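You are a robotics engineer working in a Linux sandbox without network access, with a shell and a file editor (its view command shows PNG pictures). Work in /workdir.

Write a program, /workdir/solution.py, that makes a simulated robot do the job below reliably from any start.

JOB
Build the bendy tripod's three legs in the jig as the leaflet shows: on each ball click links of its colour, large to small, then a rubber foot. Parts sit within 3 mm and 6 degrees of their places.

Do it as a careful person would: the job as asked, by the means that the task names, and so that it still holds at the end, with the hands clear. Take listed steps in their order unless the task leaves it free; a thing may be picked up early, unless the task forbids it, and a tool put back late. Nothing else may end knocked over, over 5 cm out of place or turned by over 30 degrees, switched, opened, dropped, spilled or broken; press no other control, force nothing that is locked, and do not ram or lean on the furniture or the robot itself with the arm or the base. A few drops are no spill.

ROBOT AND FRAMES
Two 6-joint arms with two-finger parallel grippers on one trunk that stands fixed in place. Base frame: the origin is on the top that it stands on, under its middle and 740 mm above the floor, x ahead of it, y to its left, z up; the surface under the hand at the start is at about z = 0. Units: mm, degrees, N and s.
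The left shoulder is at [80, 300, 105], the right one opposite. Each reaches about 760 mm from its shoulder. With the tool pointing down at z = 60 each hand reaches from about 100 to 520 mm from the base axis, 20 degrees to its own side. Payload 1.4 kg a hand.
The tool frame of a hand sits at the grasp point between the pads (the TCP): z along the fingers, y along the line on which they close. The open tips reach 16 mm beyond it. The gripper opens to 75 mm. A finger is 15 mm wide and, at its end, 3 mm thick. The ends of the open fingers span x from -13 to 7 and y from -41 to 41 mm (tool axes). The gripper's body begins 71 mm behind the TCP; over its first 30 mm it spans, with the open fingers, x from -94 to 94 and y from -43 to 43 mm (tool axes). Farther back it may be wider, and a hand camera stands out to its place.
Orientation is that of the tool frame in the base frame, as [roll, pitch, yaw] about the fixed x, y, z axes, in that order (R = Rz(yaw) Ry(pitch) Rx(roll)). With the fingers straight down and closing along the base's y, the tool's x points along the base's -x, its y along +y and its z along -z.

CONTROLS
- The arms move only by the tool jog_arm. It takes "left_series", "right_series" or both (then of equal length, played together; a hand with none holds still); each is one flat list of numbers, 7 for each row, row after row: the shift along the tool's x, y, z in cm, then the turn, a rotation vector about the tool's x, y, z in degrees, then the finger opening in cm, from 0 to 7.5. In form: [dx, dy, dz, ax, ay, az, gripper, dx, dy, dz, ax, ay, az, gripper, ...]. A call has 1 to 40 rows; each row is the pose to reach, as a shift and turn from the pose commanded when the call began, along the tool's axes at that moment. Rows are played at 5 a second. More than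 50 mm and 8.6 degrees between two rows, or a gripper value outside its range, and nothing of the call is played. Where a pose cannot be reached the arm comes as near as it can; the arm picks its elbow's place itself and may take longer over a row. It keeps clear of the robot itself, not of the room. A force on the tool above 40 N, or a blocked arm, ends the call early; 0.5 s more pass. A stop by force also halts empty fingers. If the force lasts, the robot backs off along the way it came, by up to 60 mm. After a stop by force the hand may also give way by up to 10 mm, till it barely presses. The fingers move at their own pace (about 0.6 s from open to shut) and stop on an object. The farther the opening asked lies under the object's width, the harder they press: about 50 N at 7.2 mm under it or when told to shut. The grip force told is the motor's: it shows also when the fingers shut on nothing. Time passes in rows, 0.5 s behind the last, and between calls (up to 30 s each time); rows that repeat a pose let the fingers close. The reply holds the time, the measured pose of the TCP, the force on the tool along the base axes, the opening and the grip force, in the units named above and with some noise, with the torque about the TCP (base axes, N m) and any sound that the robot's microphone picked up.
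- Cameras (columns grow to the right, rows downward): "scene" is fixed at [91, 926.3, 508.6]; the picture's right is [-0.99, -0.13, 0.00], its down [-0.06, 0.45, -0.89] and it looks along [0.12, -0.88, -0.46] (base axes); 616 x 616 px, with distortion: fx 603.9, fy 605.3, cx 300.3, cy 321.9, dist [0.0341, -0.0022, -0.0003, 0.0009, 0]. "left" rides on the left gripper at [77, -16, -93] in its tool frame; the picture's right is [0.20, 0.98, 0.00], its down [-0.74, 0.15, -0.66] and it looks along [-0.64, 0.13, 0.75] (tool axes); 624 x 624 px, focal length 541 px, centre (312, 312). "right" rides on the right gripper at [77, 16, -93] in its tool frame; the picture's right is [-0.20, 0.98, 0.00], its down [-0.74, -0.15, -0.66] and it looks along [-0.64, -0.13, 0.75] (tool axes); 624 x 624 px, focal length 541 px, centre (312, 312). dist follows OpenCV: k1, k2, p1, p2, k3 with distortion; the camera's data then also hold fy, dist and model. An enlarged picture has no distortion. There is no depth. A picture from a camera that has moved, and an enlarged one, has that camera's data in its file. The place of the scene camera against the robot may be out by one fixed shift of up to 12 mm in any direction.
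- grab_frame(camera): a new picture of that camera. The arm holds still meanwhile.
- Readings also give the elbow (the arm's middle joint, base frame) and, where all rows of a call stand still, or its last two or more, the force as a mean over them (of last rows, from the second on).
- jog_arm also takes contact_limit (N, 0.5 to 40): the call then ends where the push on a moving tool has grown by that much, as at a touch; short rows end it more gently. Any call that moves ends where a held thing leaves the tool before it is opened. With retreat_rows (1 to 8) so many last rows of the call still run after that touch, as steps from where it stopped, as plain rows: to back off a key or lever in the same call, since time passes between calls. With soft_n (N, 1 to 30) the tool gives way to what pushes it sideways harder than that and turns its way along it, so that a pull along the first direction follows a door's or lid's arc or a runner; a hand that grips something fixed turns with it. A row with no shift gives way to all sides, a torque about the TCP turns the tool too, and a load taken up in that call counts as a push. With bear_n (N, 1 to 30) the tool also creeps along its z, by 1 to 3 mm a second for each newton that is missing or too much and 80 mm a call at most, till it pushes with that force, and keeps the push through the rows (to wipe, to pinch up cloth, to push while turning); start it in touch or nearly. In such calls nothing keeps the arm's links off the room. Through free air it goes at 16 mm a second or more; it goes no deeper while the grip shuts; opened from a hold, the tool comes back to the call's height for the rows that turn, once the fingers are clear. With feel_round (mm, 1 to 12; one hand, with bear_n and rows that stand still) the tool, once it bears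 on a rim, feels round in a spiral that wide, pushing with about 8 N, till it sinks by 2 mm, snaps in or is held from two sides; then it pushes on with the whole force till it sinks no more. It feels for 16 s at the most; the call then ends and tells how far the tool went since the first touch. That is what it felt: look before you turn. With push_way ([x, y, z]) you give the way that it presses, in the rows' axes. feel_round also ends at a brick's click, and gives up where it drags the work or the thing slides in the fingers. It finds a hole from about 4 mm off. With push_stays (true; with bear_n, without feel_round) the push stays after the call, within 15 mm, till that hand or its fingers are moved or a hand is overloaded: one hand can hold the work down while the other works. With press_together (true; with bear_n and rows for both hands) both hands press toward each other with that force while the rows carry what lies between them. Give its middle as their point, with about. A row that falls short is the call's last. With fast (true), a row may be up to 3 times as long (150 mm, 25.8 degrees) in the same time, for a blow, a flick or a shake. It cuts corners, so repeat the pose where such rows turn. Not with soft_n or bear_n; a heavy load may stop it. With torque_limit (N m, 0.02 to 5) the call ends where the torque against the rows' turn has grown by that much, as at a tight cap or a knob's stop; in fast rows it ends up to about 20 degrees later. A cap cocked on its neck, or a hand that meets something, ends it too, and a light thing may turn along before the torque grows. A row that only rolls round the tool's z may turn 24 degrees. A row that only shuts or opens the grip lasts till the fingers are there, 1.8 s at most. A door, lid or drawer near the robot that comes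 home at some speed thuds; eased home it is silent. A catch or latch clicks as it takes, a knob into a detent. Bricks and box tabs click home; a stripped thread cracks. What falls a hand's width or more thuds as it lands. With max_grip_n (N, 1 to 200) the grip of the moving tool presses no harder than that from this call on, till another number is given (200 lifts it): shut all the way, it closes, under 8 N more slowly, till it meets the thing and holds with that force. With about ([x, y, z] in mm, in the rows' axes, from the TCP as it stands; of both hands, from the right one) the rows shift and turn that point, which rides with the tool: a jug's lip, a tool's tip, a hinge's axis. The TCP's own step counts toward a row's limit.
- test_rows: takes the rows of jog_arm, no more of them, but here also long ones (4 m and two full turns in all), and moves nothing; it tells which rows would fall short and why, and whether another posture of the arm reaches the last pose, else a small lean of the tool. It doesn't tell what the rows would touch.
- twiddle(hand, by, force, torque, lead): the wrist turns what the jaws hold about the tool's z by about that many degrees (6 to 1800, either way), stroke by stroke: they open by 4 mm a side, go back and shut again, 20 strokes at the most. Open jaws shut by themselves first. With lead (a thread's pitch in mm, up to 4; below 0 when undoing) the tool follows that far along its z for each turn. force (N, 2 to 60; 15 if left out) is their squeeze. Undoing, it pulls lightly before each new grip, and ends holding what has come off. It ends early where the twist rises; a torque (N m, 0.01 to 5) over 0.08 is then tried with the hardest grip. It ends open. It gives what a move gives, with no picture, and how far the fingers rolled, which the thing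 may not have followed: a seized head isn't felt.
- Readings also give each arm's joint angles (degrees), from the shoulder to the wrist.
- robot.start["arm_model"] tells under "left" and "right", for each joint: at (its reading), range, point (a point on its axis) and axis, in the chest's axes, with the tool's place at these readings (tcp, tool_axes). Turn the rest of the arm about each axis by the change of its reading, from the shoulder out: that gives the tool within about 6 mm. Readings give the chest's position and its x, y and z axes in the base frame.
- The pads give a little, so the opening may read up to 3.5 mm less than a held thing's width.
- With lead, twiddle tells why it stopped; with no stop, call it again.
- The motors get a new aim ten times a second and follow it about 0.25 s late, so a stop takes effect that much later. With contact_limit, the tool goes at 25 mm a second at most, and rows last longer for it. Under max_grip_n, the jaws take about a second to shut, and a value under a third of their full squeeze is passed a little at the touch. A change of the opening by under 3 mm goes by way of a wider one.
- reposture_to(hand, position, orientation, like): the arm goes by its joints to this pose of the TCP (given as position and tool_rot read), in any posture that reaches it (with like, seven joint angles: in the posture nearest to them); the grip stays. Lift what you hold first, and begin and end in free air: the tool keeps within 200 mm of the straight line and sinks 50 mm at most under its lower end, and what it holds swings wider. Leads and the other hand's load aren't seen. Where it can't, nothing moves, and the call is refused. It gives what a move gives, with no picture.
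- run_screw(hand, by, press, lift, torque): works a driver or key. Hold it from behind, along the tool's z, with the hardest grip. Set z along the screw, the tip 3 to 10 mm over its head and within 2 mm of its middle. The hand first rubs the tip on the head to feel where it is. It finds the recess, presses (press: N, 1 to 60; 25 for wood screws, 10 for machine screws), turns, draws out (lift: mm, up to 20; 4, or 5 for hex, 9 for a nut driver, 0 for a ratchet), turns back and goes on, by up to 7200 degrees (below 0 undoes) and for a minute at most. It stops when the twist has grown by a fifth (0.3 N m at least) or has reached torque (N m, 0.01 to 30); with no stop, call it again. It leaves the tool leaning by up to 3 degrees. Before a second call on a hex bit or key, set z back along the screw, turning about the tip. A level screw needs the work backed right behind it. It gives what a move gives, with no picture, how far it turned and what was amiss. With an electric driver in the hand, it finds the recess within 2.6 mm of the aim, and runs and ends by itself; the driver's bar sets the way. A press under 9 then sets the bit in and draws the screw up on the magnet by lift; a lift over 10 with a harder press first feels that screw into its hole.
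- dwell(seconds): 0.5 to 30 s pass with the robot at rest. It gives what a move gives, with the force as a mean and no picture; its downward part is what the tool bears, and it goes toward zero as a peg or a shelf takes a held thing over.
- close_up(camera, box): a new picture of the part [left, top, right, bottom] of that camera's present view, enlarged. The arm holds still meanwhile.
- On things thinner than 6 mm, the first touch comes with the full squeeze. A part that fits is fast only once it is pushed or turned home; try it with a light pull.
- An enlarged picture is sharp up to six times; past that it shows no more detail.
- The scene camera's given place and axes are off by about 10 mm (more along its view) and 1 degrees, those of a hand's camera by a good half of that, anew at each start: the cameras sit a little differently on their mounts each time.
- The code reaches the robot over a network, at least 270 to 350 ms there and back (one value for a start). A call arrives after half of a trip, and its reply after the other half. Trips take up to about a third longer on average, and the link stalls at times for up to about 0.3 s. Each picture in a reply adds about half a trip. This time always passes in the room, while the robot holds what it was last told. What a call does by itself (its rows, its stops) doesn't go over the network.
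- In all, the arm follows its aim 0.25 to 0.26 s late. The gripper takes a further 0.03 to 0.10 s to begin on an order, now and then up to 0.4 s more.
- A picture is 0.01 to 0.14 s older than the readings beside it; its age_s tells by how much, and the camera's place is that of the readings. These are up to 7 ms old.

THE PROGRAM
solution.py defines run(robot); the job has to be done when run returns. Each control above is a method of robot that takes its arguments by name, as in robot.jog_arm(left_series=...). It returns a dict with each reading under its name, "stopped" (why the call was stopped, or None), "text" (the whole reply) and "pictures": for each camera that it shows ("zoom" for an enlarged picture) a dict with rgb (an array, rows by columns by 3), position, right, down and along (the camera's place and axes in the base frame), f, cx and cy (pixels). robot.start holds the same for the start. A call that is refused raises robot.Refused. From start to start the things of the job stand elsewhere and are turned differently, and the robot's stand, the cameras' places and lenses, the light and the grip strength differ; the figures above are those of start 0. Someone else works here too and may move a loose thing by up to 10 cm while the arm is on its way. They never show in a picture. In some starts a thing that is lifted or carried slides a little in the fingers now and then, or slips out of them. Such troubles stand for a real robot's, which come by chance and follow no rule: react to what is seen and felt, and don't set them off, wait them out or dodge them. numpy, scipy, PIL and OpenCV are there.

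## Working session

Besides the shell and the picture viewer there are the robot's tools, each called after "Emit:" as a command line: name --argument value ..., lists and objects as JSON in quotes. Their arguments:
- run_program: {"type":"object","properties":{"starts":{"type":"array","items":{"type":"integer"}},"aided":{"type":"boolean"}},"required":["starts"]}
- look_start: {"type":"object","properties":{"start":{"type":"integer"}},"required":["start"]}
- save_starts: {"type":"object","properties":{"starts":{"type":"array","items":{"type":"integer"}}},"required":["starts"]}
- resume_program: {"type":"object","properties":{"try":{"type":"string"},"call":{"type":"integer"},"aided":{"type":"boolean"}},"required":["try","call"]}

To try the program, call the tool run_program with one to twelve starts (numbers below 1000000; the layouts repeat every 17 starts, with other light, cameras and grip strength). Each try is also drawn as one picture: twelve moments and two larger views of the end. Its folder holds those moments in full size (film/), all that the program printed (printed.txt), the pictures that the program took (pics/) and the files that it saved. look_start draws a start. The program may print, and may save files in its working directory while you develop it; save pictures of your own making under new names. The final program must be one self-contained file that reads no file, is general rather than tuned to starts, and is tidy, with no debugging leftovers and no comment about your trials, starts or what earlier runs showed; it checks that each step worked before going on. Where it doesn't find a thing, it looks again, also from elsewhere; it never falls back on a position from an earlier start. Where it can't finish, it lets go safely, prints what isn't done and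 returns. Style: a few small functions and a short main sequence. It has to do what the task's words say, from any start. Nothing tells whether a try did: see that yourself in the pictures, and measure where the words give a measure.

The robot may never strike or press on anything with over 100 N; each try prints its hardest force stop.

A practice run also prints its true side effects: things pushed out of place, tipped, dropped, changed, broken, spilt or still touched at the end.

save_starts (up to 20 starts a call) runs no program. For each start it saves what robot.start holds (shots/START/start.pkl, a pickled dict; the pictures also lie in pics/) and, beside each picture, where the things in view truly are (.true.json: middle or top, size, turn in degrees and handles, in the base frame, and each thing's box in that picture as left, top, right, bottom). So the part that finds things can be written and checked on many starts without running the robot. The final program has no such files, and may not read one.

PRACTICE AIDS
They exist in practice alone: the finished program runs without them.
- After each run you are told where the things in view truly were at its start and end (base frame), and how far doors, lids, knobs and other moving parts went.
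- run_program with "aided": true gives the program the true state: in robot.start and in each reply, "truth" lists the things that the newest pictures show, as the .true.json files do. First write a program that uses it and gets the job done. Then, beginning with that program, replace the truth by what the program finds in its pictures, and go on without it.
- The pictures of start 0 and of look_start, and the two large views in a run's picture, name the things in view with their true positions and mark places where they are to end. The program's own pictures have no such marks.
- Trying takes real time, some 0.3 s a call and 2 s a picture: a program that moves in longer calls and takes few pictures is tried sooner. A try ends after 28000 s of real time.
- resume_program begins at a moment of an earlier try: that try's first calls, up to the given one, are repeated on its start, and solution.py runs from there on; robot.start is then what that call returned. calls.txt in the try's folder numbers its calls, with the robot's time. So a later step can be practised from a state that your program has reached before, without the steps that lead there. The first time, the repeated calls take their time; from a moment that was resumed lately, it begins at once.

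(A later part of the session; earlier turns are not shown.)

```bash
cd /workdir && cat keep/src_final2/d_*.py
```

```text
# ---------------------------------------------------------------- planning

Approach = namedtuple('Approach', 'cost tilt azimuth axes away')
TILTS = (-40, -32, -22, -12, 0, 12, 17, 22, 27, 32, 38, 45)
BEST_TILT = 22                              # lean of the fingers that reaches both the table and the legs well
PICK_SLACK, RELEASE_SLACK = 18, 11          # how much wider than a part the fingers open
GRIP = np.array([-1., 0., 11.])             # where a part's waist sits between the fingers
HOVER = 32                                  # height over its seat at which a part is lined up
DRAW = 65                                   # how far a part that lies hemmed in is drawn over the table
SELF_RIGHTING = 24                          # a part let go with less lean than this falls onto its base


def hand_spheres(arm, opening, held):
    """The hand, and what it holds, as rows of x, y, z and radius in the tool's frame."""
    fingers = [(x, sign * (opening / 2 + y), z, 0) for z, back, thick in FINGER for sign in (-1, 1)
               for y, count in ((0, 2), (thick, 2 + int((6 - back) / 12))) for x in np.linspace(back, 6, count)]
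    body = [(x, y, -83, 14) for x in np.linspace(-82, -5, 5) for y in (-29, -10, 10, 29)]
    motor = [(-44, 0, z, 31) for z in (-110, -140, -170, -195)]
    camera = np.linspace((89, -18 * arm.sign, -105, 19), (-15, 0, -128, 6), 7)
    load = [(*(held.base + h * held.axis), WIDTH[held.kind] / 2) for h in (12, 30)] if held else []
    return np.array([*fingers, *body, *motor, *camera, *load], float)


def link_spheres(q, joints):
    """Centres of spheres of radius 42 that enclose the arm's links, from the shoulder out."""
    shoulder, elbow, wrist, cross = joints
    motor = cross + 50 * unit(np.cross(cross - wrist, heading(q[..., 0] + 90)))
    return np.moveaxis([*np.linspace(shoulder, elbow, 7), *np.linspace(elbow, wrist, 7), cross, motor], 0, -2)


def own_clearance(arm, q, opening):
    """How much farther than the robot insists on the hand stays from the foot, shoulder and upper arm that carry it."""
    tcp, axes, (shoulder, elbow, _, _) = forward(arm.foot, arm.reading_at(q))
    spheres = np.array([(81, -19 * arm.sign, -110, 16), (-31, 0, -171, 60)]
                       + [(-3, sign * (opening / 2 + y), z, 10) for sign in (-1, 1) for y, z in ((30, -62), (15, -5))])
    hand = tcp[:, None] + spheres[:, :3] @ axes.transpose(0, 2, 1)
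    plate = arm.foot + np.linspace((0, -90, 20), (0, 90, 20), 5)[:, None] + 0 * shoulder
    own = np.concatenate([np.linspace(shoulder, plate[2], 4)[:-1], np.linspace(shoulder, elbow, 12)[1:], plate])
    gaps = np.linalg.norm(hand - own[:, :, None], axis=3) - np.r_[50, [43] * 18][:, None, None]
    return gaps.min(0) - spheres[:, 3]


def clearance(bench, arm, q, opening, held=None, spare=None, floor=-99):
    """For rows of joint angles, how near the arm comes to the things, to the other, parked arm and to itself."""
    tcp, axes, joints = forward(arm.base, q)
    spheres = hand_spheres(arm, opening, held)
    hand, radius = tcp[:, None] + spheres[:, :3] @ axes.transpose(0, 2, 1), spheres[:, 3]
    links, height = link_spheres(q, joints), hand[..., 2] - radius
    other = bench.other(arm)
    other_tcp, _, other_joints = forward(other.base, other.parked)
    others = np.vstack([link_spheres(other.parked, other_joints), np.linspace(other_tcp, other_joints[3], 4),
                        other.foot + np.outer((20, 70), UP)])
    gaps = [bench.distance(hand, spare) - radius, bench.distance(links) - 42, height - floor,
            height[:, spheres[:, 2] < -40], own_clearance(arm, q, opening) + 1,
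            np.linalg.norm(np.hstack([hand[:, ::4], links])[:, :, None] - others, axis=3).min(2) - 85]
    return np.hstack(gaps).min(1)


def around(point, axes):
    """The TCP for fingers round a point."""
    return point - axes @ GRIP


def approach(bench, arm, point, tilt, opening, azimuths=None):
    """The best azimuth and way out for fingers round a waist at this point; its cost is infinite if there is none."""
    best, raised = Approach(np.inf, tilt, None, None, None), point[2] > 50
    straight = azimuth_of(point - arm.base)
    azimuths = straight + np.arange(-105, 106, 7.5) if azimuths is None else azimuths
    axes = leaning(azimuths, tilt)
    for rank, away in enumerate((-68 * axes[:, :, 2], 30 * UP - 44 * heading(azimuths))[:1 + raised]):
        stops = around(point, axes)[:, None] + np.stack([0 * away, away / 4, away / 2, away,
                                                         0 * away + (HOVER if raised else 20) * UP], 1)
        q = inverse(arm.base, stops, axes[:, None])
        leeway = arm.leeway(q).min(1)
        usable = np.flatnonzero(leeway > 0)
        if len(usable):
            room = clearance(bench, arm, q[usable].reshape(-1, 6), opening, spare=point).reshape(-1, 5).min(1)
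            lens = stops[usable, 4] + axes[usable] @ arm.given_mount[0]
            sight = bench.distance(np.linspace(lens, point - 6 * UP, 16)[:-2], point).min(0)
            cost = (np.where(room < 3, np.inf, (np.maximum(15 - room, 0) / 4) ** 2) + np.maximum(12 - sight, 0) / 4
                    + np.maximum(4 - leeway[usable], 0) / 2
                    + (wrapped(azimuths[usable] - straight) / 50) ** 2 + rank / 2)
            if cost.min() < best.cost:
                i = usable[cost.argmin()]
                best = Approach(cost.min(), tilt, azimuths[i], axes[i], away[i])
    return best


def taking(bench, arm, piece, tilt):
    """The approach for taking a part. One on its side is taken along its axis, if need be a little askew."""
    opening = WIDTH[piece.kind] + PICK_SLACK
    if not on_its_side(piece):
        return approach(bench, arm, waist(piece), tilt, opening)
    straight, askew = (approach(bench, arm, waist(piece), tilt, opening, azimuth_of(piece.axis) + np.array(turns))
                       for turns in ((0, 180), (-18, 18, 162, 198)))
    return min(straight, askew._replace(cost=askew.cost + 4), key=lambda plan: plan.cost)


def leaving(bench, arm, piece, tilt, azimuths=None):
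    """The approach for letting go of a piece where it is to stay."""
    return approach(bench, arm, waist(piece), tilt, WIDTH[piece.kind] + RELEASE_SLACK, azimuths)


def grip_tilt(held):
    """The tool's tilt at which a held piece stands upright."""
    return np.degrees(np.arctan2(-held.axis[0], -held.axis[2]))


def grasped(piece, axes):
    """The piece in the frame of a tool that has taken it with these axes."""
    axis = unit(piece.axis @ axes * (1, 0, 1))
    return piece._replace(base=GRIP - WAIST * axis, axis=axis)


def release_tilt(held):
    """The tool's tilt for putting a held piece down: so that it stands if that can be done, else so that it lies."""
    tilt = grip_tilt(held)
    nearest = np.clip(tilt, TILTS[0], TILTS[-1])
    return nearest if abs(tilt - nearest) < SELF_RIGHTING else np.clip(tilt - 95 * np.sign(tilt), TILTS[0], TILTS[-1])


def ways_to_take(bench, marks, arms, tilts=TILTS):
    """The cost of taking each marked part with each arm and tilt; a moderate lean is best, for one that stands."""
    costs = {}
    for way in itertools.product(marks, arms, tilts):
        mark, arm, tilt = way
        plan = taking(bench, arm, mark.piece, tilt)
        if plan.cost < np.inf:
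            held = grasped(mark.piece, plan.axes)
            awkward = (abs(tilt - BEST_TILT) / 12 if upright(mark.piece)
                       else abs(grip_tilt(held) - release_tilt(held)) / 5)
            costs[way] = plan.cost + awkward + 8 * mark.failed.count((arm, tilt))
    return costs


def ways_to_mount(bench, seat):
    """The cost of bringing a part to its seat with each arm and tilt, even if the grip turns out a little askew."""
    return {(arm, tilt): max(leaving(bench, arm, seat, tilt + askew).cost for askew in (-2, 2))
            for arm in bench.arms for tilt in TILTS}


def by_its_ends(piece):
    """The height on a part's axis midway between its ends, and an opening that clears them."""
    return LENGTH[piece.kind] / 2 - 2, LENGTH[piece.kind] + 16


def way_to_draw(bench, mark):
    """Arm and approach for pinching a lying part, and the shift that brings it most into the open; or None."""
    rest = bench.with_only([other for other in bench.loose() if other is not mark])
    height, opening = by_its_ends(mark.piece)
    point, options = mark.piece.base + height * mark.piece.axis, []
    for arm, tilt in itertools.product(bench.arms, TILTS):
        plan = approach(rest, arm, point, tilt, opening)
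        for shift in DRAW * heading(plan.azimuth + np.arange(120, 241, 30)) if plan.cost < np.inf else ():
            stops = point + np.outer((.25, .5, .75, 1), shift)
            room = rest.distance(stops)
            if room.min() > WIDTH[mark.piece.kind] / 2 + 4:
                cost = max(approach(rest, arm, stop, tilt, opening, np.array([plan.azimuth])).cost for stop in stops)
                cost += plan.cost + 8 * mark.failed.count((arm, tilt)) - room[-1] / 5
                options += [(cost, len(options), arm, plan, shift)] if cost < np.inf else []
    return min(options)[2:] if options else None


def in_the_way(bench, wanted):
    """The loose parts round a wanted one, if it could be taken without them."""
    if not ways_to_take(bench.with_only([wanted]), [wanted], bench.arms):
        return []
    return [mark for mark in bench.loose() if np.linalg.norm(mark.piece.base - wanted.piece.base) < 130]


def put_on_table(held, spot, azimuth):
    """A held piece as it comes to rest when let go over a spot."""
    lean = grip_tilt(held) - release_tilt(held)
    return resting(held, spot, UP) if abs(lean) < SELF_RIGHTING else lying(held, spot, azimuth + 180 * (lean < 0))


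def free_spot(bench, arm, taker, next_tilt):
    """A roomy place for the held piece, and the approach to it, so that the taker can go on with the next tilt.

    A piece that cannot be stood up yet is laid so that it can at the next go.
    """
    held, tilt = arm.held, release_tilt(arm.held)
    stands = abs(grip_tilt(held) - tilt) < SELF_RIGHTING
    taker, next_tilt = (taker, next_tilt) if stands else (arm, TILTS[-1])
    bare = cv2.distanceTransform((bench.ground > 0).astype(np.uint8), cv2.DIST_L2, 5) * CELL
    spots = MAP_POINTS[::6, ::6][bare[::6, ::6] > 35]
    spots = spots[bench.distance(spots) > 45]
    merit = np.minimum(bench.distance(spots), 90) - .03 * np.linalg.norm(spots - arm.pose[0], axis=1)
    for each, lean in ((arm, tilt), (taker, next_tilt)):
        merit -= .4 * np.maximum(abs(np.linalg.norm(spots - each.base, axis=1) - 275 - 2.2 * lean) - 60, 0)
    options = []
    for rank, spot in enumerate(spots[np.argsort(-merit)[:80]]):
        if options and min(options)[0] < rank / 4:
            break
        for azimuths in [None] if stands else azimuth_of(spot - arm.base) + np.array([[-95], [-60], [0], [60], [95]]):
            plan = leaving(bench, arm, put_on_table(held, spot, 0), tilt, azimuths)
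            if plan.cost < np.inf:
                onward = ways_to_take(bench, [Mark(put_on_table(held, spot, plan.azimuth), [])], [taker], [next_tilt])
                options.append((plan.cost + min(onward.values(), default=40) + rank / 10, len(options), spot, plan))
    if not options:
        raise Setback(f'there is no free place for the {name(held)}')
    return min(options)[2:]


def waypoints(arm, goal):
    """Joint angles for a grid of places over the table that the arm reaches, and for some round both ends of a way."""
    grid = itertools.product(range(-100, 101, 20), (150, 220, 300, 380), (110, 175, 240))
    azimuth, radius, height = np.array(list(grid), float).T
    q = [inverse(arm.base, arm.base + radius[:, None] * heading(azimuth) + height[:, None] * UP, leaning(azimuth, 25))]
    for tcp, axes in zip(*forward(arm.base, np.array([arm.q, goal]))[:2]):
        q.append(inverse(arm.base, tcp + list(itertools.product((-60, 0, 60), (-60, 0, 60), (15, 80))), axes))
    q = np.vstack(q)
    return q[arm.leeway(q) > 0]


def route(bench, arm, goal):
    """Joint angles to pass through on the way to the goal, well clear of everything."""
    def room(q):
        return clearance(bench, arm, q, max(arm.width, arm.opening), arm.held, floor=42)

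    nodes = waypoints(arm, goal)
    nodes = np.vstack([arm.q, goal, nodes[room(nodes) > 25]])
    tcps = forward(arm.base, nodes)[0]
    length = np.linalg.norm(tcps - tcps[:, None], axis=2) + np.linalg.norm(nodes - nodes[:, None], axis=2) + 60
    cost, known, least = length.copy(), set(), min(4, room(nodes[:2]).min() - 1)
    while True:
        previous = dijkstra(cost, indices=0, return_predecessors=True)[1]
        if previous[1] < 0:
            raise Setback(f'the {arm.side} arm finds no free way')
        path = [1]
        while path[0] != 0:
            path.insert(0, previous[path[0]])
        unknown = set(zip(path, path[1:])) - known
        if not unknown:
            return nodes[path[1:]]
        for a, b in unknown:
            gaps = room(np.linspace(nodes[a], nodes[b], int(length[a, b] / 18)))
            cost[a, b] *= np.inf if gaps.min() < least else 1 + .04 * np.mean(np.maximum(25 - gaps, 0) ** 2)
        known |= unknown
```

```bash
cd /workdir && cat keep/src_final2/e_*.py
```

```text
# ---------------------------------------------------------------- the steps

GOES = 12  # the most goes that one piece is given
# Postures of the left arm in which its camera looks down from high up: opening, base joint angles, other joints.
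SWEEPS = ((0., (50, 10, -30, -70), (-37, 93, 79, -16, -108)),
          (75., (-46, -11, 29, 69, 104), (-36, 95, 81, -43, -105)),
          (75., (95, 50, 5, -40), (-40, 110, 80, -35, -105)))


def sweep(arm, between):
    """Views of the table from above, taken by a parked arm; between puts them that far between the usual ones."""
    views = []
    for opening, swings, posture in SWEEPS:
        arm.opening = opening
        for swing in np.interp(np.arange(len(swings)) + between % 1, range(len(swings)), swings):
            arm.swing_to(arm.mirrored((swing, *posture)))
            views.append(arm.look())
    arm.swing_to(arm.mirrored((45, *SWEEPS[1][2])))
    arm.swing_to(arm.parked)
    return views


def survey(bench):
    """Raises both arms and looks the table over; from other places again if the head does not show."""
    for arm in bench.arms:
        arm.slide_to(arm.foot + 180 * heading(arm.q[0]) + 225 * UP, leaning(arm.q[0], 22), pace=1)
        arm.swing_to(arm.parked)
    views = []
    for between in (0, .5):
        views += [view for arm in bench.arms for view in sweep(arm, between)]
        if bench.take_stock(views):
            return
    raise Setback("the tripod's head was not found")


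def park(bench, arm):
    if abs(arm.q - arm.parked).max() > 8:
        for q in route(bench, arm, arm.parked):
            arm.swing_to(q)


def travel(bench, arm, tcp, axes):
    """Brings the tool to a pose in free air, with the other arm parked."""
    park(bench, bench.other(arm))
    for q in route(bench, arm, arm.joints_for(tcp, axes)):
        arm.swing_to(q)
    if np.linalg.norm(arm.pose[0] - tcp) > 5:
        arm.slide_to(tcp, axes)


def search(bench, piece):
    """Looks over the table again, from other places than before, for a part that is not where it was."""
    bench.searches[piece[:2]] += 1
    arms = sorted(bench.arms, key=lambda arm: -abs(arm.q - arm.parked).max())
    for arm in arms:
        park(bench, arm)
    for arm in arms:
        for view in sweep(arm, .37 * bench.searches.total()):
            bench.see_parts(view)
        if bench.accounted_for(*piece[:2], trust=.7):
            return


def measure_part(bench, view, mark, near, search):
    """The marked part, fitted anew near a known pose."""
    others = bench.legs() + [other.piece for other in bench.loose() if other is not mark]
    view = view.hide(in_front(view, near, others))
    (piece,), (support,), (shown,) = fit(view, [near], freedom(near, search, search / 2), search)
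    if shown < .3 or support < .6 or filled(view, piece) < .4:
        mark.there = False
        raise Setback(f'the {name(near)} has gone from its place')
    return piece


def measure_held(arm, view):
    """Brings the pose of the held part up to date; it is taken to have turned only if that fits clearly better."""
    hand, colour = view.from_tool(), arm.held.colour
    shaded = arm.held._replace(colour=colour.replace('white', 'grey'))
    (held,), (support,), _ = fit(hand, [shaded], (2, 1, 2, 1, .4, 1), search=3, play=1.5)
    if support < .85:
        guesses = [carried(shaded, GRIP - turn @ GRIP - sunk * shaded.axis, turn) for sunk in (0, 12)
                   for turn in turned(np.outer((0, -10, 10, -22, 22, -35, 35), (0, 1, 0)))]
        slid = max((fit(hand, [guess], (5, 1, 5, 1, 4, 1), search=8) for guess in guesses),
                   key=lambda found: found.support)
        if slid.support[0] > support + .1:
            held = slid.pieces[0]
    arm.held = held._replace(colour=colour)


def measure_legs(bench, view, search):
    """Fits all that is built as one body; returns the piece, its support and its shown share by leg and kind."""
    found = fit(view, bench.legs(), (search, search, search / 2, .5, .5, 1), search)
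    if np.dot(found.support, found.shown) < .55 * max(sum(found.shown), .6):
        raise Setback('the legs do not show as they should')
    keys = [(leg, piece.kind) for leg in STUD_TURN for piece in bench.leg(leg)]
    return dict(zip(keys, zip(*found)))


def withdraw(bench, arm, tcp, axes):
    """Takes the hand back from the table; if it is empty, looks where the parts are now."""
    arm.slide_to(tcp + 5 * UP, axes)
    if not arm.held:
        bench.see_parts(arm.look())


def close_in(bench, mark, arm, plan, height, opening):
    """Brings the fingers round a part at a height on its axis, by two looks; returns the part and the tool's pose."""
    axes, arm.opening = plan.axes, opening
    tcp = around(mark.piece.base + height * mark.piece.axis, axes)
    mark.failed.append((arm, plan.tilt))
    travel(bench, arm, tcp + plan.away, axes)
    view = arm.look()
    if bench.see_parts(view):
        mark.failed.pop()
        raise Setback('a part has been moved')
    bench.calibrate()
    piece = mark.as_shown_in(view.aim())
    try:
        for share, search, within in ((.3, 10, 2.5), (0, 4, 1.5)):
            piece = measure_part(bench, view if share else arm.look(), mark, piece, search)
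            if on_its_side(piece) and height == WAIST:
                axes = turned((azimuth_of(piece.axis) - azimuth_of(mark.piece.axis)) * UP) @ plan.axes
            tcp = around(piece.base + height * piece.axis, axes)
            if share and np.linalg.norm(arm.pose[0] - tcp - plan.away) > 5:
                arm.slide_to(tcp + plan.away, axes)
            arm.slide_to(tcp + share * plan.away, axes, within)
    except Setback:
        withdraw(bench, arm, tcp + plan.away, axes)
        raise
    return piece, tcp, axes


def pick(bench, mark, arm, tilt):
    """Takes a part by its waist and lifts it."""
    plan, opening = taking(bench, arm, mark.piece, tilt), WIDTH[mark.piece.kind] + PICK_SLACK
    piece, tcp, axes = close_in(bench, mark, arm, plan, WAIST, opening)
    here, now = arm.pose
    try:
        arm.set_fingers(0)
        mark.there = False
        if abs(arm.width - WIDTH[piece.kind]) > 2:
            bench.marks.append(Mark(mark.piece, [], trust=0., failed=mark.failed))
            arm.set_fingers(opening)
            raise Setback(f'the fingers did not close on the {name(piece)}')
        arm.held = piece._replace(base=(piece.base - here) @ now * (1, 0, 1), axis=unit(piece.axis @ now * (1, 0, 1)))
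        arm.slide_to(tcp + 12 * UP, axes)
    finally:
        withdraw(bench, arm, tcp + plan.away, axes)
    measure_held(arm, arm.look())


def draw_out(bench, mark, arm, plan, shift):
    """Pinches a part that lies hemmed in, gently and whichever way the fingers fit, and draws it into the open."""
    height, opening = by_its_ends(mark.piece)
    _, tcp, axes = close_in(bench, mark, arm, plan, height, opening)
    try:
        arm.set_fingers(0, max_grip_n=10)
        mark.there = False
        arm.slide_to(tcp + shift + 2 * UP, axes, pace=.25)
    finally:
        arm.set_fingers(opening, max_grip_n=200)
        withdraw(bench, arm, arm.pose[0] + plan.away, axes)


def press(arm, tcp, limit):
    """Lowers the tool over tcp till a snap, or till the command leads the tool by limit; then eases off."""
    start, sent, lead = arm.pose[0], np.zeros(3), np.zeros(3)
    while not arm.heard('snap') and lead[2] > -limit and arm.pose[0][2] > tcp[2] - 8:
        step = np.r_[(tcp - arm.pose[0])[:2] * (.7 if lead[2] > -4 else .3), -3]
        arm.nudge(step)
        sent += step
        lead = sent - (arm.pose[0] - start)
    arm.nudge(max(-lead[2] - 2, 0) * UP)


def let_go(arm, away):
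    tcp, axes = arm.pose
    width, arm.held = WIDTH[arm.held.kind], None
    arm.set_fingers(width + RELEASE_SLACK)
    arm.slide_to(tcp + away, axes)


def set_down(bench, arm, taker, next_tilt):
    """Leaves the held part on the table, upright if the grip allows."""
    spot, plan = free_spot(bench, arm, taker, next_tilt)
    travel(bench, arm, around(spot + 20 * UP, plan.axes) + plan.away, plan.axes)
    measure_held(arm, arm.look())
    hanging = carried(arm.held, np.zeros(3), plan.axes)
    tcp = spot - waist(hanging) * (1, 1, 0) - lowest(hanging) * UP
    arm.slide_to(tcp + 20 * UP, plan.axes)
    arm.slide_to(tcp + 7 * UP, plan.axes, 2)
    arm.sounds.clear()
    press(arm, tcp, 6)
    bench.marks.append(Mark(put_on_table(arm.held, spot, plan.azimuth), [], trust=0.))
    let_go(arm, plan.away)


def holding(held, base, azimuth, axis=UP):
    """The tool pose, turned to the azimuth, that brings a held piece's base to a place and its axis nearly upright."""
    axes = leaning(azimuth, grip_tilt(held))
    axes = turned(np.degrees(np.cross(axes @ held.axis, axis))) @ axes
    return base - axes @ held.base, axes


def joining_pose(bench, arm, leg, azimuth, search):
    """The tool pose that seats the held part on a leg, from one picture that shows both."""
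    view, under = arm.look(), bench.leg(leg)[-1].kind
    measure_held(arm, view)
    view = view.hide([carried(arm.held, *arm.pose)])
    found = measure_legs(bench, view, search)
    below = found[leg, under][0]
    view = view.hide(in_front(view, below, [piece for piece, _, _ in found.values()]))
    (below,), (support,), (shown,) = fit(view, [below], (.7, .7, .3, .4, .4, .4), play=1.5)
    if support < .45 and shown > .3:
        raise Setback(f'the ball for the {name(arm.held)} does not show')
    return holding(arm.held, below.base + (SEAT[arm.held.kind] - SEAT[under]) * below.axis, azimuth, below.axis)


def click_on(bench, arm, leg):
    """Lines the held part up with the ball on top of a leg, presses it on and lets go."""
    seat, under = bench.seat(leg, arm.held.kind), bench.leg(leg)[-1].kind
    plan = leaving(bench, arm, seat, grip_tilt(arm.held))
    if plan.cost == np.inf:
        raise Setback(f'the {arm.side} arm cannot bring the {name(seat)} to its ball')
    tcp, axes = holding(arm.held, seat.base, plan.azimuth)
    travel(bench, arm, tcp + HOVER * UP, axes)
    arm.sounds.clear()
    try:
        for search, gap in ((12, 12), (3, 2.5)):
            tcp, axes = joining_pose(bench, arm, leg, plan.azimuth, search)
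            arm.slide_to(tcp + (SEAT[under] + sum(BALL[under]) - SEAT[seat.kind] + gap) * UP, axes, 1.5)
        press(arm, tcp, 36)
    finally:
        if arm.held and arm.heard('snap'):
            bench.built[leg] += 1
            let_go(arm, plan.away)
        else:
            arm.slide_to(tcp + HOVER * UP, axes)
    if arm.held:
        raise Setback(f'the {name(seat)} did not snap on')
    check_legs(bench, arm.look())


def check_legs(bench, view):
    """Makes sure that the top piece of each leg is there, and lets the sight of the head refine the calibration."""
    found = measure_legs(bench, view, 6)
    for mark in bench.studs:
        mark.sightings.append(sighting(view, found[mark.piece.colour, 'stud'][0]))
    bench.calibrate()
    for leg in STUD_TURN:
        piece, support, shown = found[leg, bench.leg(leg)[-1].kind]
        if bench.built[leg] and shown > .5 and support < .3:
            bench.built[leg] -= 1
            raise Setback(f'the {name(piece)} is not on its leg')


def add_piece(bench, leg):
    """One go at the next piece of a leg: mounts it, or moves it or what stands in its way to a better place."""
    seat = bench.seat(leg, KINDS[bench.built[leg]])
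    puts = ways_to_mount(bench, seat)
    best_put = min(puts, key=lambda way: puts[way] + abs(way[1] - BEST_TILT) / 12)
    for arm in bench.arms:
        if arm.held:
            set_down(bench, arm, *best_put)
    while not bench.accounted_for(*seat[:2]) and bench.searches[seat[:2]] < 4:
        search(bench, seat)
    wanted = bench.likeliest(*seat[:2])
    if not wanted:
        raise DeadEnd(f'the {name(seat)} was not found')
    takes = ways_to_take(bench, wanted, bench.arms)
    direct = {way: cost + puts[way[1:]] for way, cost in takes.items() if upright(way[0].piece)}
    if direct and min(direct.values()) < min(takes.values()) + puts[best_put] + 9:
        mark, arm, tilt = min(direct, key=direct.get)
        pick(bench, mark, arm, tilt)
        click_on(bench, arm, leg)
        return
    takes = takes or ways_to_take(bench, in_the_way(bench, wanted[0]), bench.arms)
    hemmed_in = on_its_side(wanted[0].piece) and (not takes or len(wanted[0].failed) > 2)
    if hemmed_in and (way := way_to_draw(bench, wanted[0])):
        draw_out(bench, wanted[0], *way)
        return
    if not takes or puts[best_put] == np.inf:
        raise DeadEnd(f'the {name(seat)} is out of reach')
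    mark, arm, tilt = min(takes, key=takes.get)
    pick(bench, mark, arm, tilt)
    set_down(bench, arm, *best_put)


def build(bench):
    """Builds level by level, as the leaflet does, and the legs farthest from the arms first."""
    order = sorted(STUD_TURN, key=lambda leg: -min(np.linalg.norm(bench.seat(leg, 'stud').base - arm.base)
                                                   for arm in bench.arms))
    goes = Counter()
    while todo := [leg for leg in order if bench.built[leg] < len(KINDS) and goes[leg, bench.built[leg]] < GOES]:
        if sum(arm.stops for arm in bench.arms) > 2:
            raise Setback('the arms keep running into something')
        leg = min(todo, key=bench.built.get)
        level = bench.built[leg]
        setback = attempt(add_piece, bench, leg)
        goes[leg, level] += GOES if isinstance(setback, DeadEnd) else 1


def attempt(step, *arguments):
    """Runs a step; returns the setback that it met, if any."""
    try:
        step(*arguments)
    except Setback as setback:
        print(f'Setback: {setback}.')
        return setback


def run(robot):
    bench = Bench(robot)
    if attempt(survey, bench) is None:
        attempt(build, bench)
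        for arm in bench.arms:
            if arm.held:
                attempt(set_down, bench, arm, arm, BEST_TILT)
            attempt(park, bench, arm)
    missing = [f'{kind} of the {leg} leg' for leg, count in bench.built.items() for kind in KINDS[count:]]
    print('Not done: ' + ', '.join(missing) + '.' if missing else 'All three legs are built.')
```

```bash
cd /workdir && cat dev/drop.py dev/stage.py dev/hook.py dev/mk.sh dev/t_plate4.py dev/t_plan.py; ls runs | tail -70
```

```text
# ======================= dev: staged slips, in motion
_drop_rng = np.random.default_rng(); _jog = Arm.jog; _drops = [0]
def _slippy(s, rows, **k_):
    if s.held and _drops[0] < 4 and len(rows) > 4 and _drop_rng.random() < .03 * len(rows):
        k = _drop_rng.integers(len(rows)); _drops[0] += 1; dbg('STAGED SLIP', name(s.held), s.pose[0] + s.pose[1] @ rows[k][:3])
        series = [float(v) for i, row in enumerate(rows) for v in (*row[:3] / 10, *row[3:], 5. if i >= k else 0.)]
        s.robot.jog_arm(**{s.side + '_series': series})
        s.note(s.robot.jog_arm(**{s.side + '_series': [0, 0, 0, 0, 0, 0, 0.] * 3}))
        return None
    return _jog(s, rows, **k_)
Arm.jog = _slippy


# ======================= dev: lay each part against something first
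_rng = np.random.default_rng(); _staged = set(); _add = add_piece; _release = release_tilt
def _target(bench, mark):
    r = WIDTH[mark.piece.kind] / 2; e, lean = bench.leaflet; H = heading
    rest = bench.with_only([m for m in bench.loose() if m is not mark])
    where = _rng.choice(['front', 'front', 'side', 'side', 'post', 'post', 'jig']); gap = _rng.choice([2, 2, 12, 20])
    for n in range(25):
        if n == 12: where = 'front'
        if where == 'front': spot = e + _rng.uniform(-200, 200) * H(lean + 90) - (.62 * r + gap + 4) * H(lean); az = lean + 90
        if where == 'side': spot = e + _rng.choice([-1, 1]) * (210 + r + gap + 8) * H(lean + 90) + _rng.uniform(20, 110) * H(lean); az = lean
        if where == 'jig': a = bench.head[1] + 90 * _rng.integers(4); spot = bench.head[0] + (53 + r + gap + 2) * H(a) + _rng.uniform(-50, 50) * H(a + 90); az = a + 90
        if where == 'post': a = _rng.uniform(-60, 60); spot = (49 + r + gap + 2) * H(a); az = a + 90
        if any(np.linalg.norm(spot - m.piece.base) < 50 for m in rest.loose()): continue
        P = [(approach(rest, arm, spot + 12 * UP, t, LENGTH[mark.piece.kind] + 16, az + np.array([-100, -90, -80, 80, 90, 100])), arm) for arm in bench.arms for t in (22, 32, 38, 45)]
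        plan, arm = min(P, key=lambda p: p[0].cost)
        if plan.cost < np.inf and ways_to_take(bench, [mark], [arm], (32, 38, 45)): return where, gap, spot, plan, arm
    raise Setback('STAGE: no target')
def _stage(bench, mark):
    global release_tilt
    where, gap, spot, plan, arm = _target(bench, mark); sort = mark.piece[:2]
    takes = ways_to_take(bench, [mark], [arm], (32, 38, 45)); pick(bench, *min(takes, key=takes.get))
    release_tilt = lambda held: -32
    try: set_down(bench, arm, arm, 45)
    finally: release_tilt = _release
    bench.see_parts(arm.look()); mark = [m for m in bench.loose(*sort) if m.trust < 1][-1]
    h, op = by_its_ends(mark.piece); rest = bench.with_only([m for m in bench.loose() if m is not mark])
    first = approach(rest, arm, mark.piece.base + h * mark.piece.axis, plan.tilt, op, azimuth_of(mark.piece.axis) + np.array([-90, 90]))
    if first.cost == np.inf: raise Setback('STAGE: no pinch')
    piece, tcp, axes = close_in(bench, mark, arm, first, h, op)
    arm.set_fingers(0, max_grip_n=20); mark.there = False; dbg('  pinched', arm.width); arm.slide_to(tcp + first.away, axes)
    goal = around(spot + (piece.base + h * piece.axis) * UP, plan.axes)
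    try:
        travel(bench, arm, goal + plan.away, plan.axes)
    except Setback:
        travel(bench, arm, tcp + first.away, axes); goal, plan = tcp, first._replace(axes=axes); where = 'back'
    try:
        arm.slide_to(goal + 15 * UP, plan.axes); arm.slide_to(goal + UP, plan.axes, 2)
    finally:
        dbg('STAGED', name(piece), where, gap, spot, arm.width); arm.set_fingers(op, max_grip_n=200); arm.slide_to(goal + plan.away, plan.axes)
def add_piece(bench, leg):
    key = leg, bench.built[leg]
    if key not in _staged:
        _staged.add(key); marks = bench.likeliest(*bench.seat(leg, KINDS[key[1]])[:2])
        try:
            if marks and upright(marks[0].piece): _stage(bench, marks[0])
        except (Setback, IndexError) as e: dbg('STAGING FAILED', repr(e))
    _add(bench, leg)


# ======================= dev hook (not part of the final program)
import pickle as _pk, time as _time, traceback as _tb
np.set_printoptions(precision=1, suppress=True, linewidth=220)
_dbg = open('dbg.txt', 'w'); _LOG = []; _FITS = []
def dbg(*a): print(len(_LOG) - 1, *a, file=_dbg, flush=True)
class _Proxy:
    def __init__(s, robot):
        s.robot = robot; s.start = robot.start; s.Refused = robot.Refused; _LOG.append(('start', {}, s.strip(robot.start)))
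    def strip(s, r):
        r = dict(r); r['pictures'] = {k: {a: b for a, b in p.items() if a != 'rgb'} for k, p in (r.get('pictures') or {}).items()}; return r
    def __getattr__(s, n):
        def call(**k):
            r = getattr(s.robot, n)(**k); _LOG.append((n, k, s.strip(r)))
            snd = [l for l in r['text'].splitlines() if l.startswith('heard')]
            if snd or r.get('stopped'): dbg('   !!', r.get('stopped'), snd)
            return r
        return call
_run = run
def run(robot):
    t = _time.process_time()
    try: _run(_Proxy(robot))
    except Exception: dbg(_tb.format_exc()); raise
    finally:
        _pk.dump((_LOG, _FITS), open('log.pkl', 'wb')); dbg('mem', __import__('resource').getrusage(0).ru_maxrss // 1024, 'cpu', round(_time.process_time() - t), 'clock', [r['clock'] for _, _, r in _LOG if 'clock' in r][-1])
def _truth():
    for n, k, r in _LOG[::-1]:
        if r.get('truth') is not None and n in ('grab_frame', 'start'): return r['truth']
    return []
def _near(piece):
    c = [t for t in _truth() if t['name'] == name(piece)]
    return min(c, key=lambda t: np.linalg.norm(np.array(t['centre']) - middle(piece))) if c else None
_tag = [None]
def _wrap(n, before=None, after=None, tag=False):
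    if n not in globals(): return
    f = globals()[n]
    def w(*a, **k):
        if before: before(*a, **k)
        old = _tag[0]
        if tag: _tag[0] = n
        try: r = f(*a, **k)
        except Setback as e: dbg('  SETBACK in', n, e, _sup() if n.startswith('meas') else ''); raise
        finally: _tag[0] = old
        if after: after(r, *a, **k)
        return r
    globals()[n] = w
_vi = View.__init__
def _init(s, *a): _vi(s, *a); s.index = len(_LOG) - 1
View.__init__ = _init
_last = [None]
def _fit_after(r, view, *a, **k):
    _last[0] = r
    if _tag[0]: _FITS.append((_tag[0], view.index, view.place, view.axes, [tuple(p) for p in r.pieces], r.support, r.shown))
_wrap('fit', after=_fit_after)
def _sup(): return ' '.join(f'{s:.2f}/{h:.2f}' for s, h in zip(_last[0].support, _last[0].shown))
def _m(r, *a, **k):
    p = _last[0].pieces[0]; t = _near(p)
    dbg('  measure', r is not None, p.base, _sup(), t and p.base[:2] - t['centre'][:2])
_wrap('measure_part', after=_m, tag=True)
def _mh(r, arm, *a, **k):
    h = arm.held; w = carried(h, *arm.pose); t = _near(w)
    dbg('  held', h.base, f'tilt {np.degrees(np.arctan2(-h.axis[0], -h.axis[2])):.1f} side {np.degrees(h.axis[1]):.1f}', _sup(), 'w', round(arm.width, 1), 'world', w.base, np.degrees(w.axis[:2]), t and (t['centre'], t.get('tilt')))
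_wrap('measure_held', after=_mh, tag=True)
def _ml(r, *a, **k):
    dbg('  legs', _sup(), _last[0].pieces[0].base, np.degrees(_last[0].pieces[0].axis[:2]), [(t['centre'], t.get('tilt')) for t in map(_near, [p for p in _last[0].pieces if p.kind != 'stud']) if t][-3:])
_wrap('measure_legs', after=_ml, tag=True)
_wrap('pick', before=lambda b, mark, arm, tilt, *a, **k: dbg('PICK', name(mark.piece), mark.piece.base, '' if upright(mark.piece) else mark.piece.axis, arm.side, tilt, 'clock', [r['clock'] for _, _, r in _LOG if 'clock' in r][-1]))
_wrap('click_on', before=lambda b, arm, leg: dbg('CLICK', leg))
_wrap('free_spot', after=lambda r, b, arm, *a: dbg('DOWN', r, 'tilt', grip_tilt(arm.held), release_tilt(arm.held)))
_wrap('search', before=lambda *a: dbg('SEARCH', a[1][:2]), after=lambda r, b, p: dbg('  found', [(m.piece.base, m.piece.axis, round(m.trust, 2)) for m in b.loose(*p[:2])], 'others', [(name(m.piece), m.piece.base, round(m.trust, 2)) for m in b.loose() if m.trust < 1 and m.piece[:2] != p[:2]]))
_wrap('survey', after=lambda r, b: dbg('survey', b.head, b.leaflet, len(b.marks), *[a.errors for a in b.arms]))
_wrap('joining_pose', after=lambda r, b, arm, *a: dbg('  below', _sup(), 'off', arm.pose[0] - r[0], rotvec_of(r[1] @ arm.pose[1].T)), tag=True)
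_pi = [0]
def _pb(arm, tcp, *a): _pi[0] = len(_LOG); dbg('  press from', arm.pose[0] - tcp)
def _pa(r, arm, tcp, *a):
    J = [x[2] for x in _LOG[_pi[0] - 8:] if x[0] == 'jog_arm']; J = J[-(len(_LOG) - _pi[0]) - 1:]; s = arm.side
    dbg('  press', arm.heard('snap'), 'end', arm.pose[0] - tcp, 'z', np.array([j[s + '_position'][2] - J[0][s + '_position'][2] for j in J[1:]]), 'fz', np.array([j[s + '_wrist_force'][2] for j in J]).round().astype(int))
_wrap('press', before=_pb, after=_pa)
_wrap('draw_out', before=lambda b, mark, arm, plan, shift: dbg('DRAW', name(mark.piece), mark.piece.base, mark.piece.axis, arm.side, plan.tilt, plan.azimuth, plan.cost, shift), after=lambda r, b, mark, *a: dbg('  drawn', [(m.piece.base, m.piece.axis, round(m.trust, 2)) for m in b.loose(*mark.piece[:2])]))
_wrap('close_in', after=lambda r, b, mark, arm, plan, *a: dbg('  closed in', 'aside', round(float(np.degrees(plan.axes[2, 1])), 1), 'skew', round(float(wrapped(plan.azimuth - azimuth_of(mark.piece.axis)))), 'cost', round(float(plan.cost), 1)))
cd /workdir; cat "$@" > solution.py; python3 -m py_compile solution.py
import sys; sys.path.insert(0,'/workdir/dev'); from t_plate import *
S=[x for x in B if x[1]=='body' and x[0]!='own']; P=np.array([x[2] for x in S]); A=np.array([x[3] for x in S]); O=np.array([x[4] for x in S],float); post=np.array([x[0]=='post' for x in S])
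def box(*G): G=np.array(G); return g['beyond'](*G)+np.minimum(G.max(0),0)
def f(x):
    one=np.ones(len(P)); H=[(x[4*k]*one,s*(O/2+x[4*k+1]),x[4*k+2]*one,x[4*k+3]) for k in range(3) for s in(-1,1)]+[(x[12]*one,19*one,x[13]*one,x[14])]
    W=np.array([P+np.einsum('nij,nj->ni',A,np.stack(h[:3],1)) for h in H]); R=np.array([h[3] for h in H])[:,None]; X,Y,Z=np.moveaxis(W,-1,0)
    return np.array([box(abs(X-60)-x[15],abs(Y-300)-x[16],Z-x[17])-x[18],box(np.hypot(X,Y)-x[19],Z-x[20])-x[21],seg(W,np.array([x[22],0,80]),np.array([x[23],0,400]))-x[24]])-R
x0=np.array([-39,4,-34,25,-2,21,-54,19,0,3,5,12,82,-116,16,5,72,35,35,20,60,25,0,-80,25.]); best=None
for seed in range(25):
    rng=np.random.default_rng(seed); r=least_squares(lambda x:np.r_[f(x).min((0,1)),(x-x0)/15],x0+rng.normal(0,7,len(x0))*(seed>0),loss='soft_l1',f_scale=1.5)
    if best is None or r.cost<best.cost: best=r
o=f(best.x); m=o.min((0,1)); print(round(best.cost),best.x.round())
for k in (~post,post): print(np.percentile(m[k],[0,2,10,50,90,98,100]),np.bincount(o.reshape(-1,len(P)).argmin(0)[k],minlength=21).reshape(3,7).tolist())
import sys,json,re; sys.path.insert(0,'/workdir/dev'); from off import *
g=src('a_head','b_vision','c_bench','d_plan','e_steps'); UP=g['UP']; Piece=g['Piece']; Mark=g['Mark']; GRIP=g['GRIP']
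def world(s):
    st=pickle.load(open(f'shots/{s}/start.pkl','rb')); T={}
    for f in glob.glob(f'shots/{s}/pics/*.true.json'):
        for t in json.load(open(f))['things']: T[t['name'],tuple(t['centre'])]=t
    b=g['Bench'](types.SimpleNamespace(start=st))
    for t in T.values():
        w=t['name'].split(); c=np.array([*t['centre'][:2],0.])
        if w[-1]=='link': b.marks.append(Mark(Piece(w[0],w[1],c,UP),[]))
        if w[-1]=='foot': b.marks.append(Mark(Piece('foot','black',c,UP),[]))
        if w[-1]=='head': b.studs=[Mark(Piece('stud',k,c+31*g['heading'](t['yaw']+90.+a),UP),[]) for k,a in g['STUD_TURN'].items()]
        if w[-1]=='leaflet': b.leaflet=c-96.5*g['heading'](t['yaw']+90.),t['yaw']+90.
    n=g['heading'](b.head[1]); b.wall=n,b.head[0]@n+420
    P=g['MAP_POINTS']; b.ground=np.where((b.distance(P)>0)&(abs(P[...,1])<560)&(P[...,0]>90)&(P[...,0]<650),1,-1)
    return b
def put(arm,q): arm.read_pose=g['forward'](arm.foot,arm.reading_at(q))[:2]
def simulate(b):
    out=[]
    for a in b.arms: put(a,a.parked)
    def go(arm,tcp,axes):
        o=b.other(arm); put(o,o.parked); R=g['route'](b,arm,arm.joints_for(tcp,axes)); path=np.vstack([np.linspace(x,y,30) for x,y in zip([arm.q,*R],R)])
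        out.append(f"v{len(R)-1}/{g['clearance'](b,arm,path,max(arm.width,arm.opening),arm.held).min():.0f}"); put(arm,R[-1])
    def pick(b,mark,arm,tilt):
        p=g['taking'](b,arm,mark.piece,tilt); h=g['grasped'](mark.piece,p.axes); out.append(f"|{mark.piece.kind[0]}{mark.piece.colour[0]}{'' if g['upright'](mark.piece) else '_LY'} {arm.side[0].upper()}{tilt} {g['wrapped'](p.azimuth-g['azimuth_of'](mark.piece.base-arm.base)):.0f}:{p.cost:.1f}")
        ax=p.axes; out.append('ASIDE' if abs(ax[2,1])>.1 else ''); tcp=g['around'](g['waist'](mark.piece),ax); arm.width=arm.opening=g['WIDTH'][h.kind]+18; go(arm,tcp+p.away,ax); arm.held=h; mark.there=False; arm.width=30; arm.opening=0; put(arm,arm.joints_for(tcp+p.away+5*UP,ax))
    def click(b,arm,leg):
        seat=b.seat(leg,arm.held.kind); p=g['leaving'](b,arm,seat,g['grip_tilt'](arm.held)); out.append(f">{p.azimuth-g['azimuth_of'](seat.base-arm.base):.0f}:{p.cost:.1f}")
        go(arm,*g['holding'](arm.held,seat.base+32*UP,p.azimuth)); tcp,ax=g['holding'](arm.held,seat.base,p.azimuth); put(arm,arm.joints_for(tcp+p.away,ax)); arm.held=None; b.built[leg]+=1
    def down(b,arm,*a):
        tilt=g['release_tilt'](arm.held); spot,p=g['free_spot'](b,arm,*a); out.append(f'RELAY{spot[:2]}t{tilt:.0f}:{p.cost:.1f}'); ax=g['leaning'](p.azimuth,tilt)
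        go(arm,spot+20*UP-ax@GRIP+p.away,ax); b.marks.append(Mark(g['put_on_table'](arm.held,spot,p.azimuth),[])); arm.held=None
    def search(b,piece): b.built[[k for k in b.built if np.allclose(b.seat(k,piece.kind).base,piece.base)][0]]+=1; raise g['Setback']('')
    g.update(pick=pick,click_on=click,set_down=down,search=search,print=lambda t:len(t)>12 and out.append('!!'+t))
    return out
if __name__=='__main__':
  for s in map(int,sys.argv[1:]):
    b=world(s); t0=time.time(); out=simulate(b); g['build'](b)
    txt=' '.join(out).split('|')
    odd=[t for t in txt if '!!' in t or 'RELAY' in t or any(float(x)>6 for x in re.findall(r':([\d.]+)',t)) or any(int(x)<9 for x in re.findall(r'/(-?\d+)',t))]
    print(s,round(time.time()-t0),'s',len(txt)-1,'|'.join(odd),flush=True)
024_start56
024_start57
024_start58
025_start59
025_start60
025_start61
025_start62
025_start63
025_start64
025_start65
025_start66
026_start67
026_start77
026_start78
026_start79
026_start80
026_start81
026_start82
026_start83
027_start85
027_start86
027_start87
027_start88
027_start89
027_start90
027_start91
027_start92
028_start100
028_start93
028_start94
028_start95
028_start96
028_start97
028_start98
028_start99
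031_start93
032_start10
033_start11
033_start2
033_start4
034_start15
034_start2
034_start5
034_start8
035_start101
035_start102
035_start103
035_start104
035_start105
035_start106
035_start107
035_start108
036_start109
036_start110
036_start111
036_start112
036_start113
036_start114
036_start115
036_start116
036_start117
037_start18
037_start20
037_start23
037_start26
037_start29
037_start31
038_start1
039_start1
040_start1
```

```bash
cd /workdir && grep -l "slipped" runs/*/printed.txt | tr '\n' ' '; echo; for s in 18 20 23 26 29 31; do echo == $s; cat runs/037_start$s/printed.txt | sort | uniq -c | head -12; grep -h "STAGED\|found\|DRAW\|DOWN" runs/037_start$s/dbg.txt | cut -c1-200 | uniq -f1 | head -24; done
```

```text
runs/022_start43/printed.txt runs/023_start43/printed.txt runs/023_start46/printed.txt runs/023_start47/printed.txt runs/023_start48/printed.txt runs/023_start49/printed.txt runs/023_start50/printed.txt runs/024_start56/printed.txt runs/025_start59/printed.txt runs/025_start60/printed.txt runs/025_start61/printed.txt runs/025_start62/printed.txt runs/025_start63/printed.txt runs/025_start64/printed.txt runs/025_start65/printed.txt runs/025_start66/printed.txt runs/028_start93/printed.txt runs/031_start93/printed.txt runs/033_start4/printed.txt runs/035_start102/printed.txt runs/036_start111/printed.txt runs/036_start117/printed.txt runs/037_start18/printed.txt runs/037_start20/printed.txt runs/037_start23/printed.txt runs/037_start26/printed.txt runs/037_start29/printed.txt runs/037_start31/printed.txt 
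== 18
      1 All three legs are built.
      3 Setback: the rubber foot slipped out.
      1 Setback: the small orange link slipped out.
249 STAGED SLIP small orange link [238.8 -73.6 216.7]
282   found [(array([225.3, -97.7,   0. ]), array([0., 0., 1.]), np.float64(0.86))] others []
373 STAGED SLIP rubber foot [ 310.4 -133.3  161.8]
406   found [(array([275.5, 153. ,   0. ]), array([0., 0., 1.]), 1.0), (array([197.9, 296.3,   0. ]), array([0., 0., 1.]), 1.0), (array([ 321.3, -151. ,    0. ]), array([0., 0., 1.]), np.float64(0.86)
446 STAGED SLIP rubber foot [255.5 104.1 193.2]
479   found [(array([197.9, 296.4,   0. ]), array([0., 0., 1.]), 1.0), (array([259.1, 108.2,   0. ]), array([0., 0., 1.]), np.float64(0.86))] others []
518 DOWN (array([140., -28.,   0.]), Approach(cost=np.float64(0.0), tilt=np.float64(17.36937322841381), azimuth=np.float64(-75.74709699386251), axes=array([[-0.2,  1. ,  0.1],
518 STAGED SLIP rubber foot [194.7 208.8 104.4]
551   found [(array([202.2, 199. ,   0. ]), array([0., 0., 1.]), np.float64(0.86))] others []
== 20
      1 Not done: large of the white leg, medium of the white leg, small of the white leg, foot of the white leg.
      4 Setback: a part has been moved.
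      1 Setback: the fingers did not close on the small teal link.
      1 Setback: the large white link slipped out.
      9 Setback: the right arm was held up.
      3 Setback: the small teal link slipped out.
101 STAGED SLIP large white link [192.3 152.1 153.1]
135   found [(array([130.1, 203.5,  20.7]), array([ 0. ,  1. , -0.2]), np.float64(0.78))] others []
333 STAGED SLIP small teal link [227.6  89.9 190.2]
366   found [(array([278.2,  28.1,  16. ]), array([ 0.9, -0.4, -0.2]), np.float64(0.8))] others [('large white link', array([131.7, 203.7,  20.7]), np.float64(0.78)), ('rubber foot', array([175.6, 311
392 DOWN (array([284., -28.,   0.]), Approach(cost=np.float64(1.3312681063056795), tilt=np.float64(45.0), azimuth=np.float64(53.21967495273677), axes=array([[-0.4, -0.8,  0.4],
392 STAGED SLIP small teal link [291.6  -6.7 108. ]
425   found [(array([260.1, -43.9,  16. ]), array([ 0.9,  0.4, -0.2]), np.float64(0.83))] others [('large white link', array([131. , 204.1,  20.7]), np.float64(0.78)), ('rubber foot', array([175.8, 31
435 DOWN (array([308., -28.,   0.]), Approach(cost=np.float64(3.61), tilt=np.float64(10.239728262463942), azimuth=np.float64(-44.89343697219506), axes=array([[-0.7,  0.7,  0.1],
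435 STAGED SLIP small teal link [273.1 -37.2  97.7]
468   found [(array([264.4, -42.2,  16. ]), array([ 0.9,  0.4, -0.2]), np.float64(0.81))] others [('large white link', array([131.1, 203.7,  20.7]), np.float64(0.78)), ('rubber foot', array([175.6, 31
479 DOWN (array([308., -28.,   0.]), Approach(cost=np.float64(3.61), tilt=np.float64(9.944664705915969), azimuth=np.float64(-44.89312047002776), axes=array([[-0.7,  0.7,  0.1],
505 DOWN (array([164., -76.,   0.]), Approach(cost=np.float64(6.51945300996921), tilt=np.float64(-40.0), azimuth=np.float64(-5.433936853051691), axes=array([[-0.8,  0.1, -0.6],
594 DOWN (array([284., 476.,   0.]), Approach(cost=np.float64(0.0), tilt=np.float64(-0.2989142802623892), azimuth=np.float64(35.95720222108913), axes=array([[-0.8, -0.6, -0. ],
== 23
      1 Not done: medium of the white leg, small of the white leg, foot of the white leg.
      1 Setback: the medium white link is out of reach.
      1 Setback: the medium white link slipped out.
      1 Setback: the rubber foot slipped out.
      2 Setback: the small teal link slipped out.
256   found [(array([ 127.5, -217.3,   18.2]), array([-0.4, -0.9, -0.2]), np.float64(0.67))] others []
321 STAGED SLIP small teal link [253.8 121.4 211.6]
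354   found [(array([217.2, 278.9,  16. ]), array([ 0.4, -0.9, -0.2]), np.float64(0.83))] others [('medium white link', array([ 127. , -216.9,   18.2]), np.float64(0.67))]
363 DOWN (array([356., 356.,   0.]), Approach(cost=np.float64(3.61), tilt=np.float64(-10.716869363576976), azimuth=np.float64(105.60445244068939), axes=array([[ 0.3, -1. ,  0.1],
364 STAGED SLIP small teal link [282.1 308.7  94.6]
397   found [(array([274.8, 317.9,  16. ]), array([ 1. , -0.1, -0.2]), np.float64(0.84))] others [('medium white link', array([ 126.6, -217. ,   18.2]), np.float64(0.67))]
406 DOWN (array([356., 380.,   0.]), Approach(cost=np.float64(3.61), tilt=np.float64(-0.7749197916837431), azimuth=np.float64(-80.11714538832179), axes=array([[-0.2,  1. , -0. ],
431 DOWN (array([380., 356.,   0.]), Approach(cost=np.float64(1.331268106305536), tilt=np.float64(45.0), azimuth=np.float64(9.857706516176721), axes=array([[-0.7, -0.2,  0.7],
520   found [(array([ 463.5, -274.4,    0. ]), array([0., 0., 1.]), 1.0), (array([155.3, 197. ,   0. ]), array([0., 0., 1.]), 1.0), (array([210.5, 218.5,  12.5]), array([ 0.9, -0.4, -0. ]), np.float64
== 26
      1 All three legs are built.
      1 Setback: the medium teal link slipped out.
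220 STAGED SLIP medium teal link [102.6 145.1  91.1]
253   found [(array([106.5, 148.4,   0. ]), array([0., 0., 1.]), np.float64(0.85))] others []
== 29
      1 Not done: medium of the white leg, small of the white leg, foot of the white leg.
      1 Setback: the fingers did not close on the medium teal link.
     11 Setback: the left arm finds no free way.
      2 Setback: the medium teal link slipped out.
      2 Setback: the medium white link slipped out.
186 STAGED SLIP medium white link [272.3  23.5 165.4]
219   found [(array([ 294.5, -121.4,   18.2]), array([ 0.2,  1. , -0.2]), np.float64(0.75))] others []
230 DOWN (array([ 92., 116.,   0.]), Approach(cost=np.float64(7.727233494188285), tilt=np.float64(-40.0), azimuth=np.float64(-171.8516501847467), axes=array([[ 0.8,  0.1,  0.6],
230 DOWN (array([164., 524.,   0.]), Approach(cost=np.float64(6.5817635436447635), tilt=np.float64(-40.0), azimuth=np.float64(149.01799888391992), axes=array([[ 0.7, -0.5,  0.6],
232 STAGED SLIP medium white link [172.3 477.4 129. ]
246 STAGED SLIP medium teal link [321.6 247.5 141.8]
279   found [(array([336.6, 308.3,  18.2]), array([ 0.2,  1. , -0.2]), np.float64(0.81))] others [('medium white link', array([165.8, 333.1,   0. ]), np.float64(0.82))]
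299 DOWN (array([356., 428.,   0.]), Approach(cost=np.float64(1.3312681063055565), tilt=np.float64(45.0), azimuth=np.float64(24.157112242434586), axes=array([[-0.6, -0.4,  0.6],
299 STAGED SLIP medium teal link [310.1 370.4  96.5]
332   found [(array([293.5, 447.7,  18.2]), array([-0.9,  0.4, -0.2]), np.float64(0.82))] others [('medium white link', array([165.5, 332.4,   0. ]), np.float64(0.82))]
343 DOWN (array([212., 500.,   0.]), Approach(cost=np.float64(6.581763543644756), tilt=np.float64(-40.0), azimuth=np.float64(-28.26998978039704), axes=array([[-0.7,  0.5, -0.6],
== 31
      1 Not done: large of the teal leg, medium of the teal leg, small of the teal leg, foot of the teal leg.
      1 Setback: the large teal link slipped out.
     11 Setback: the right arm was held up.
140 STAGED SLIP large teal link [268.7 152.2 186.1]
201   found [] others []
229   found [(array([ 87.3, 181.2,  20.7]), array([ 0.7,  0.7, -0.2]), np.float64(0.8))] others []
229 DRAW large teal link [ 87.3 181.2  20.7] [ 0.7  0.7 -0.2] right 32 121.80623708474585 2.394304606700942 [-30.7 -57.3   0. ]
240 DRAW large teal link [ 86.3 179.8  20.7] [ 0.7  0.7 -0.2] right 38 121.901624007036 0.5818248181004071 [  2.2 -65.    0. ]
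252 DRAW large teal link [ 86.4 179.5  20.7] [ 0.7  0.7 -0.2] right 32 121.91891534521308 2.0610966128178037 [-30.6 -57.3   0. ]
261 DRAW large teal link [ 86.4 179.5  20.7] [ 0.7  0.7 -0.2] right 27 121.9364301645884 7.7783715873443935 [-30.6 -57.4   0. ]
270 DRAW large teal link [ 86.4 179.5  20.7] [ 0.7  0.7 -0.2] right 38 121.95006283145872 0.5773323356590608 [  2.2 -65.    0. ]
283 DRAW large teal link [ 86.5 179.4  20.7] [ 0.7  0.7 -0.2] right 32 121.95504376570864 1.9969245681554042 [-30.6 -57.4   0. ]
293 DRAW large teal link [ 86.5 179.4  20.7] [ 0.7  0.7 -0.2] right 27 121.96169702797678 7.691514735281234 [-30.6 -57.4   0. ]
301 DRAW large teal link [ 86.5 179.4  20.7] [ 0.7  0.7 -0.2] right 38 121.96925657177194 0.5762849645741763 [  2.2 -65.    0. ]
313 DRAW large teal link [ 86.5 179.4  20.7] [ 0.7  0.7 -0.2] right 32 121.96418660427037 1.9746522778342503 [-30.6 -57.4   0. ]
324 DRAW large teal link [ 86.5 179.4  20.7] [ 0.7  0.7 -0.2] right 27 121.96670564320725 7.650062855020724 [-30.5 -57.4   0. ]
334 DRAW large teal link [ 86.5 179.4  20.7] [ 0.7  0.7 -0.2] right 38 121.97054141023973 0.5764811032534677 [  2.2 -65.    0. ]
```

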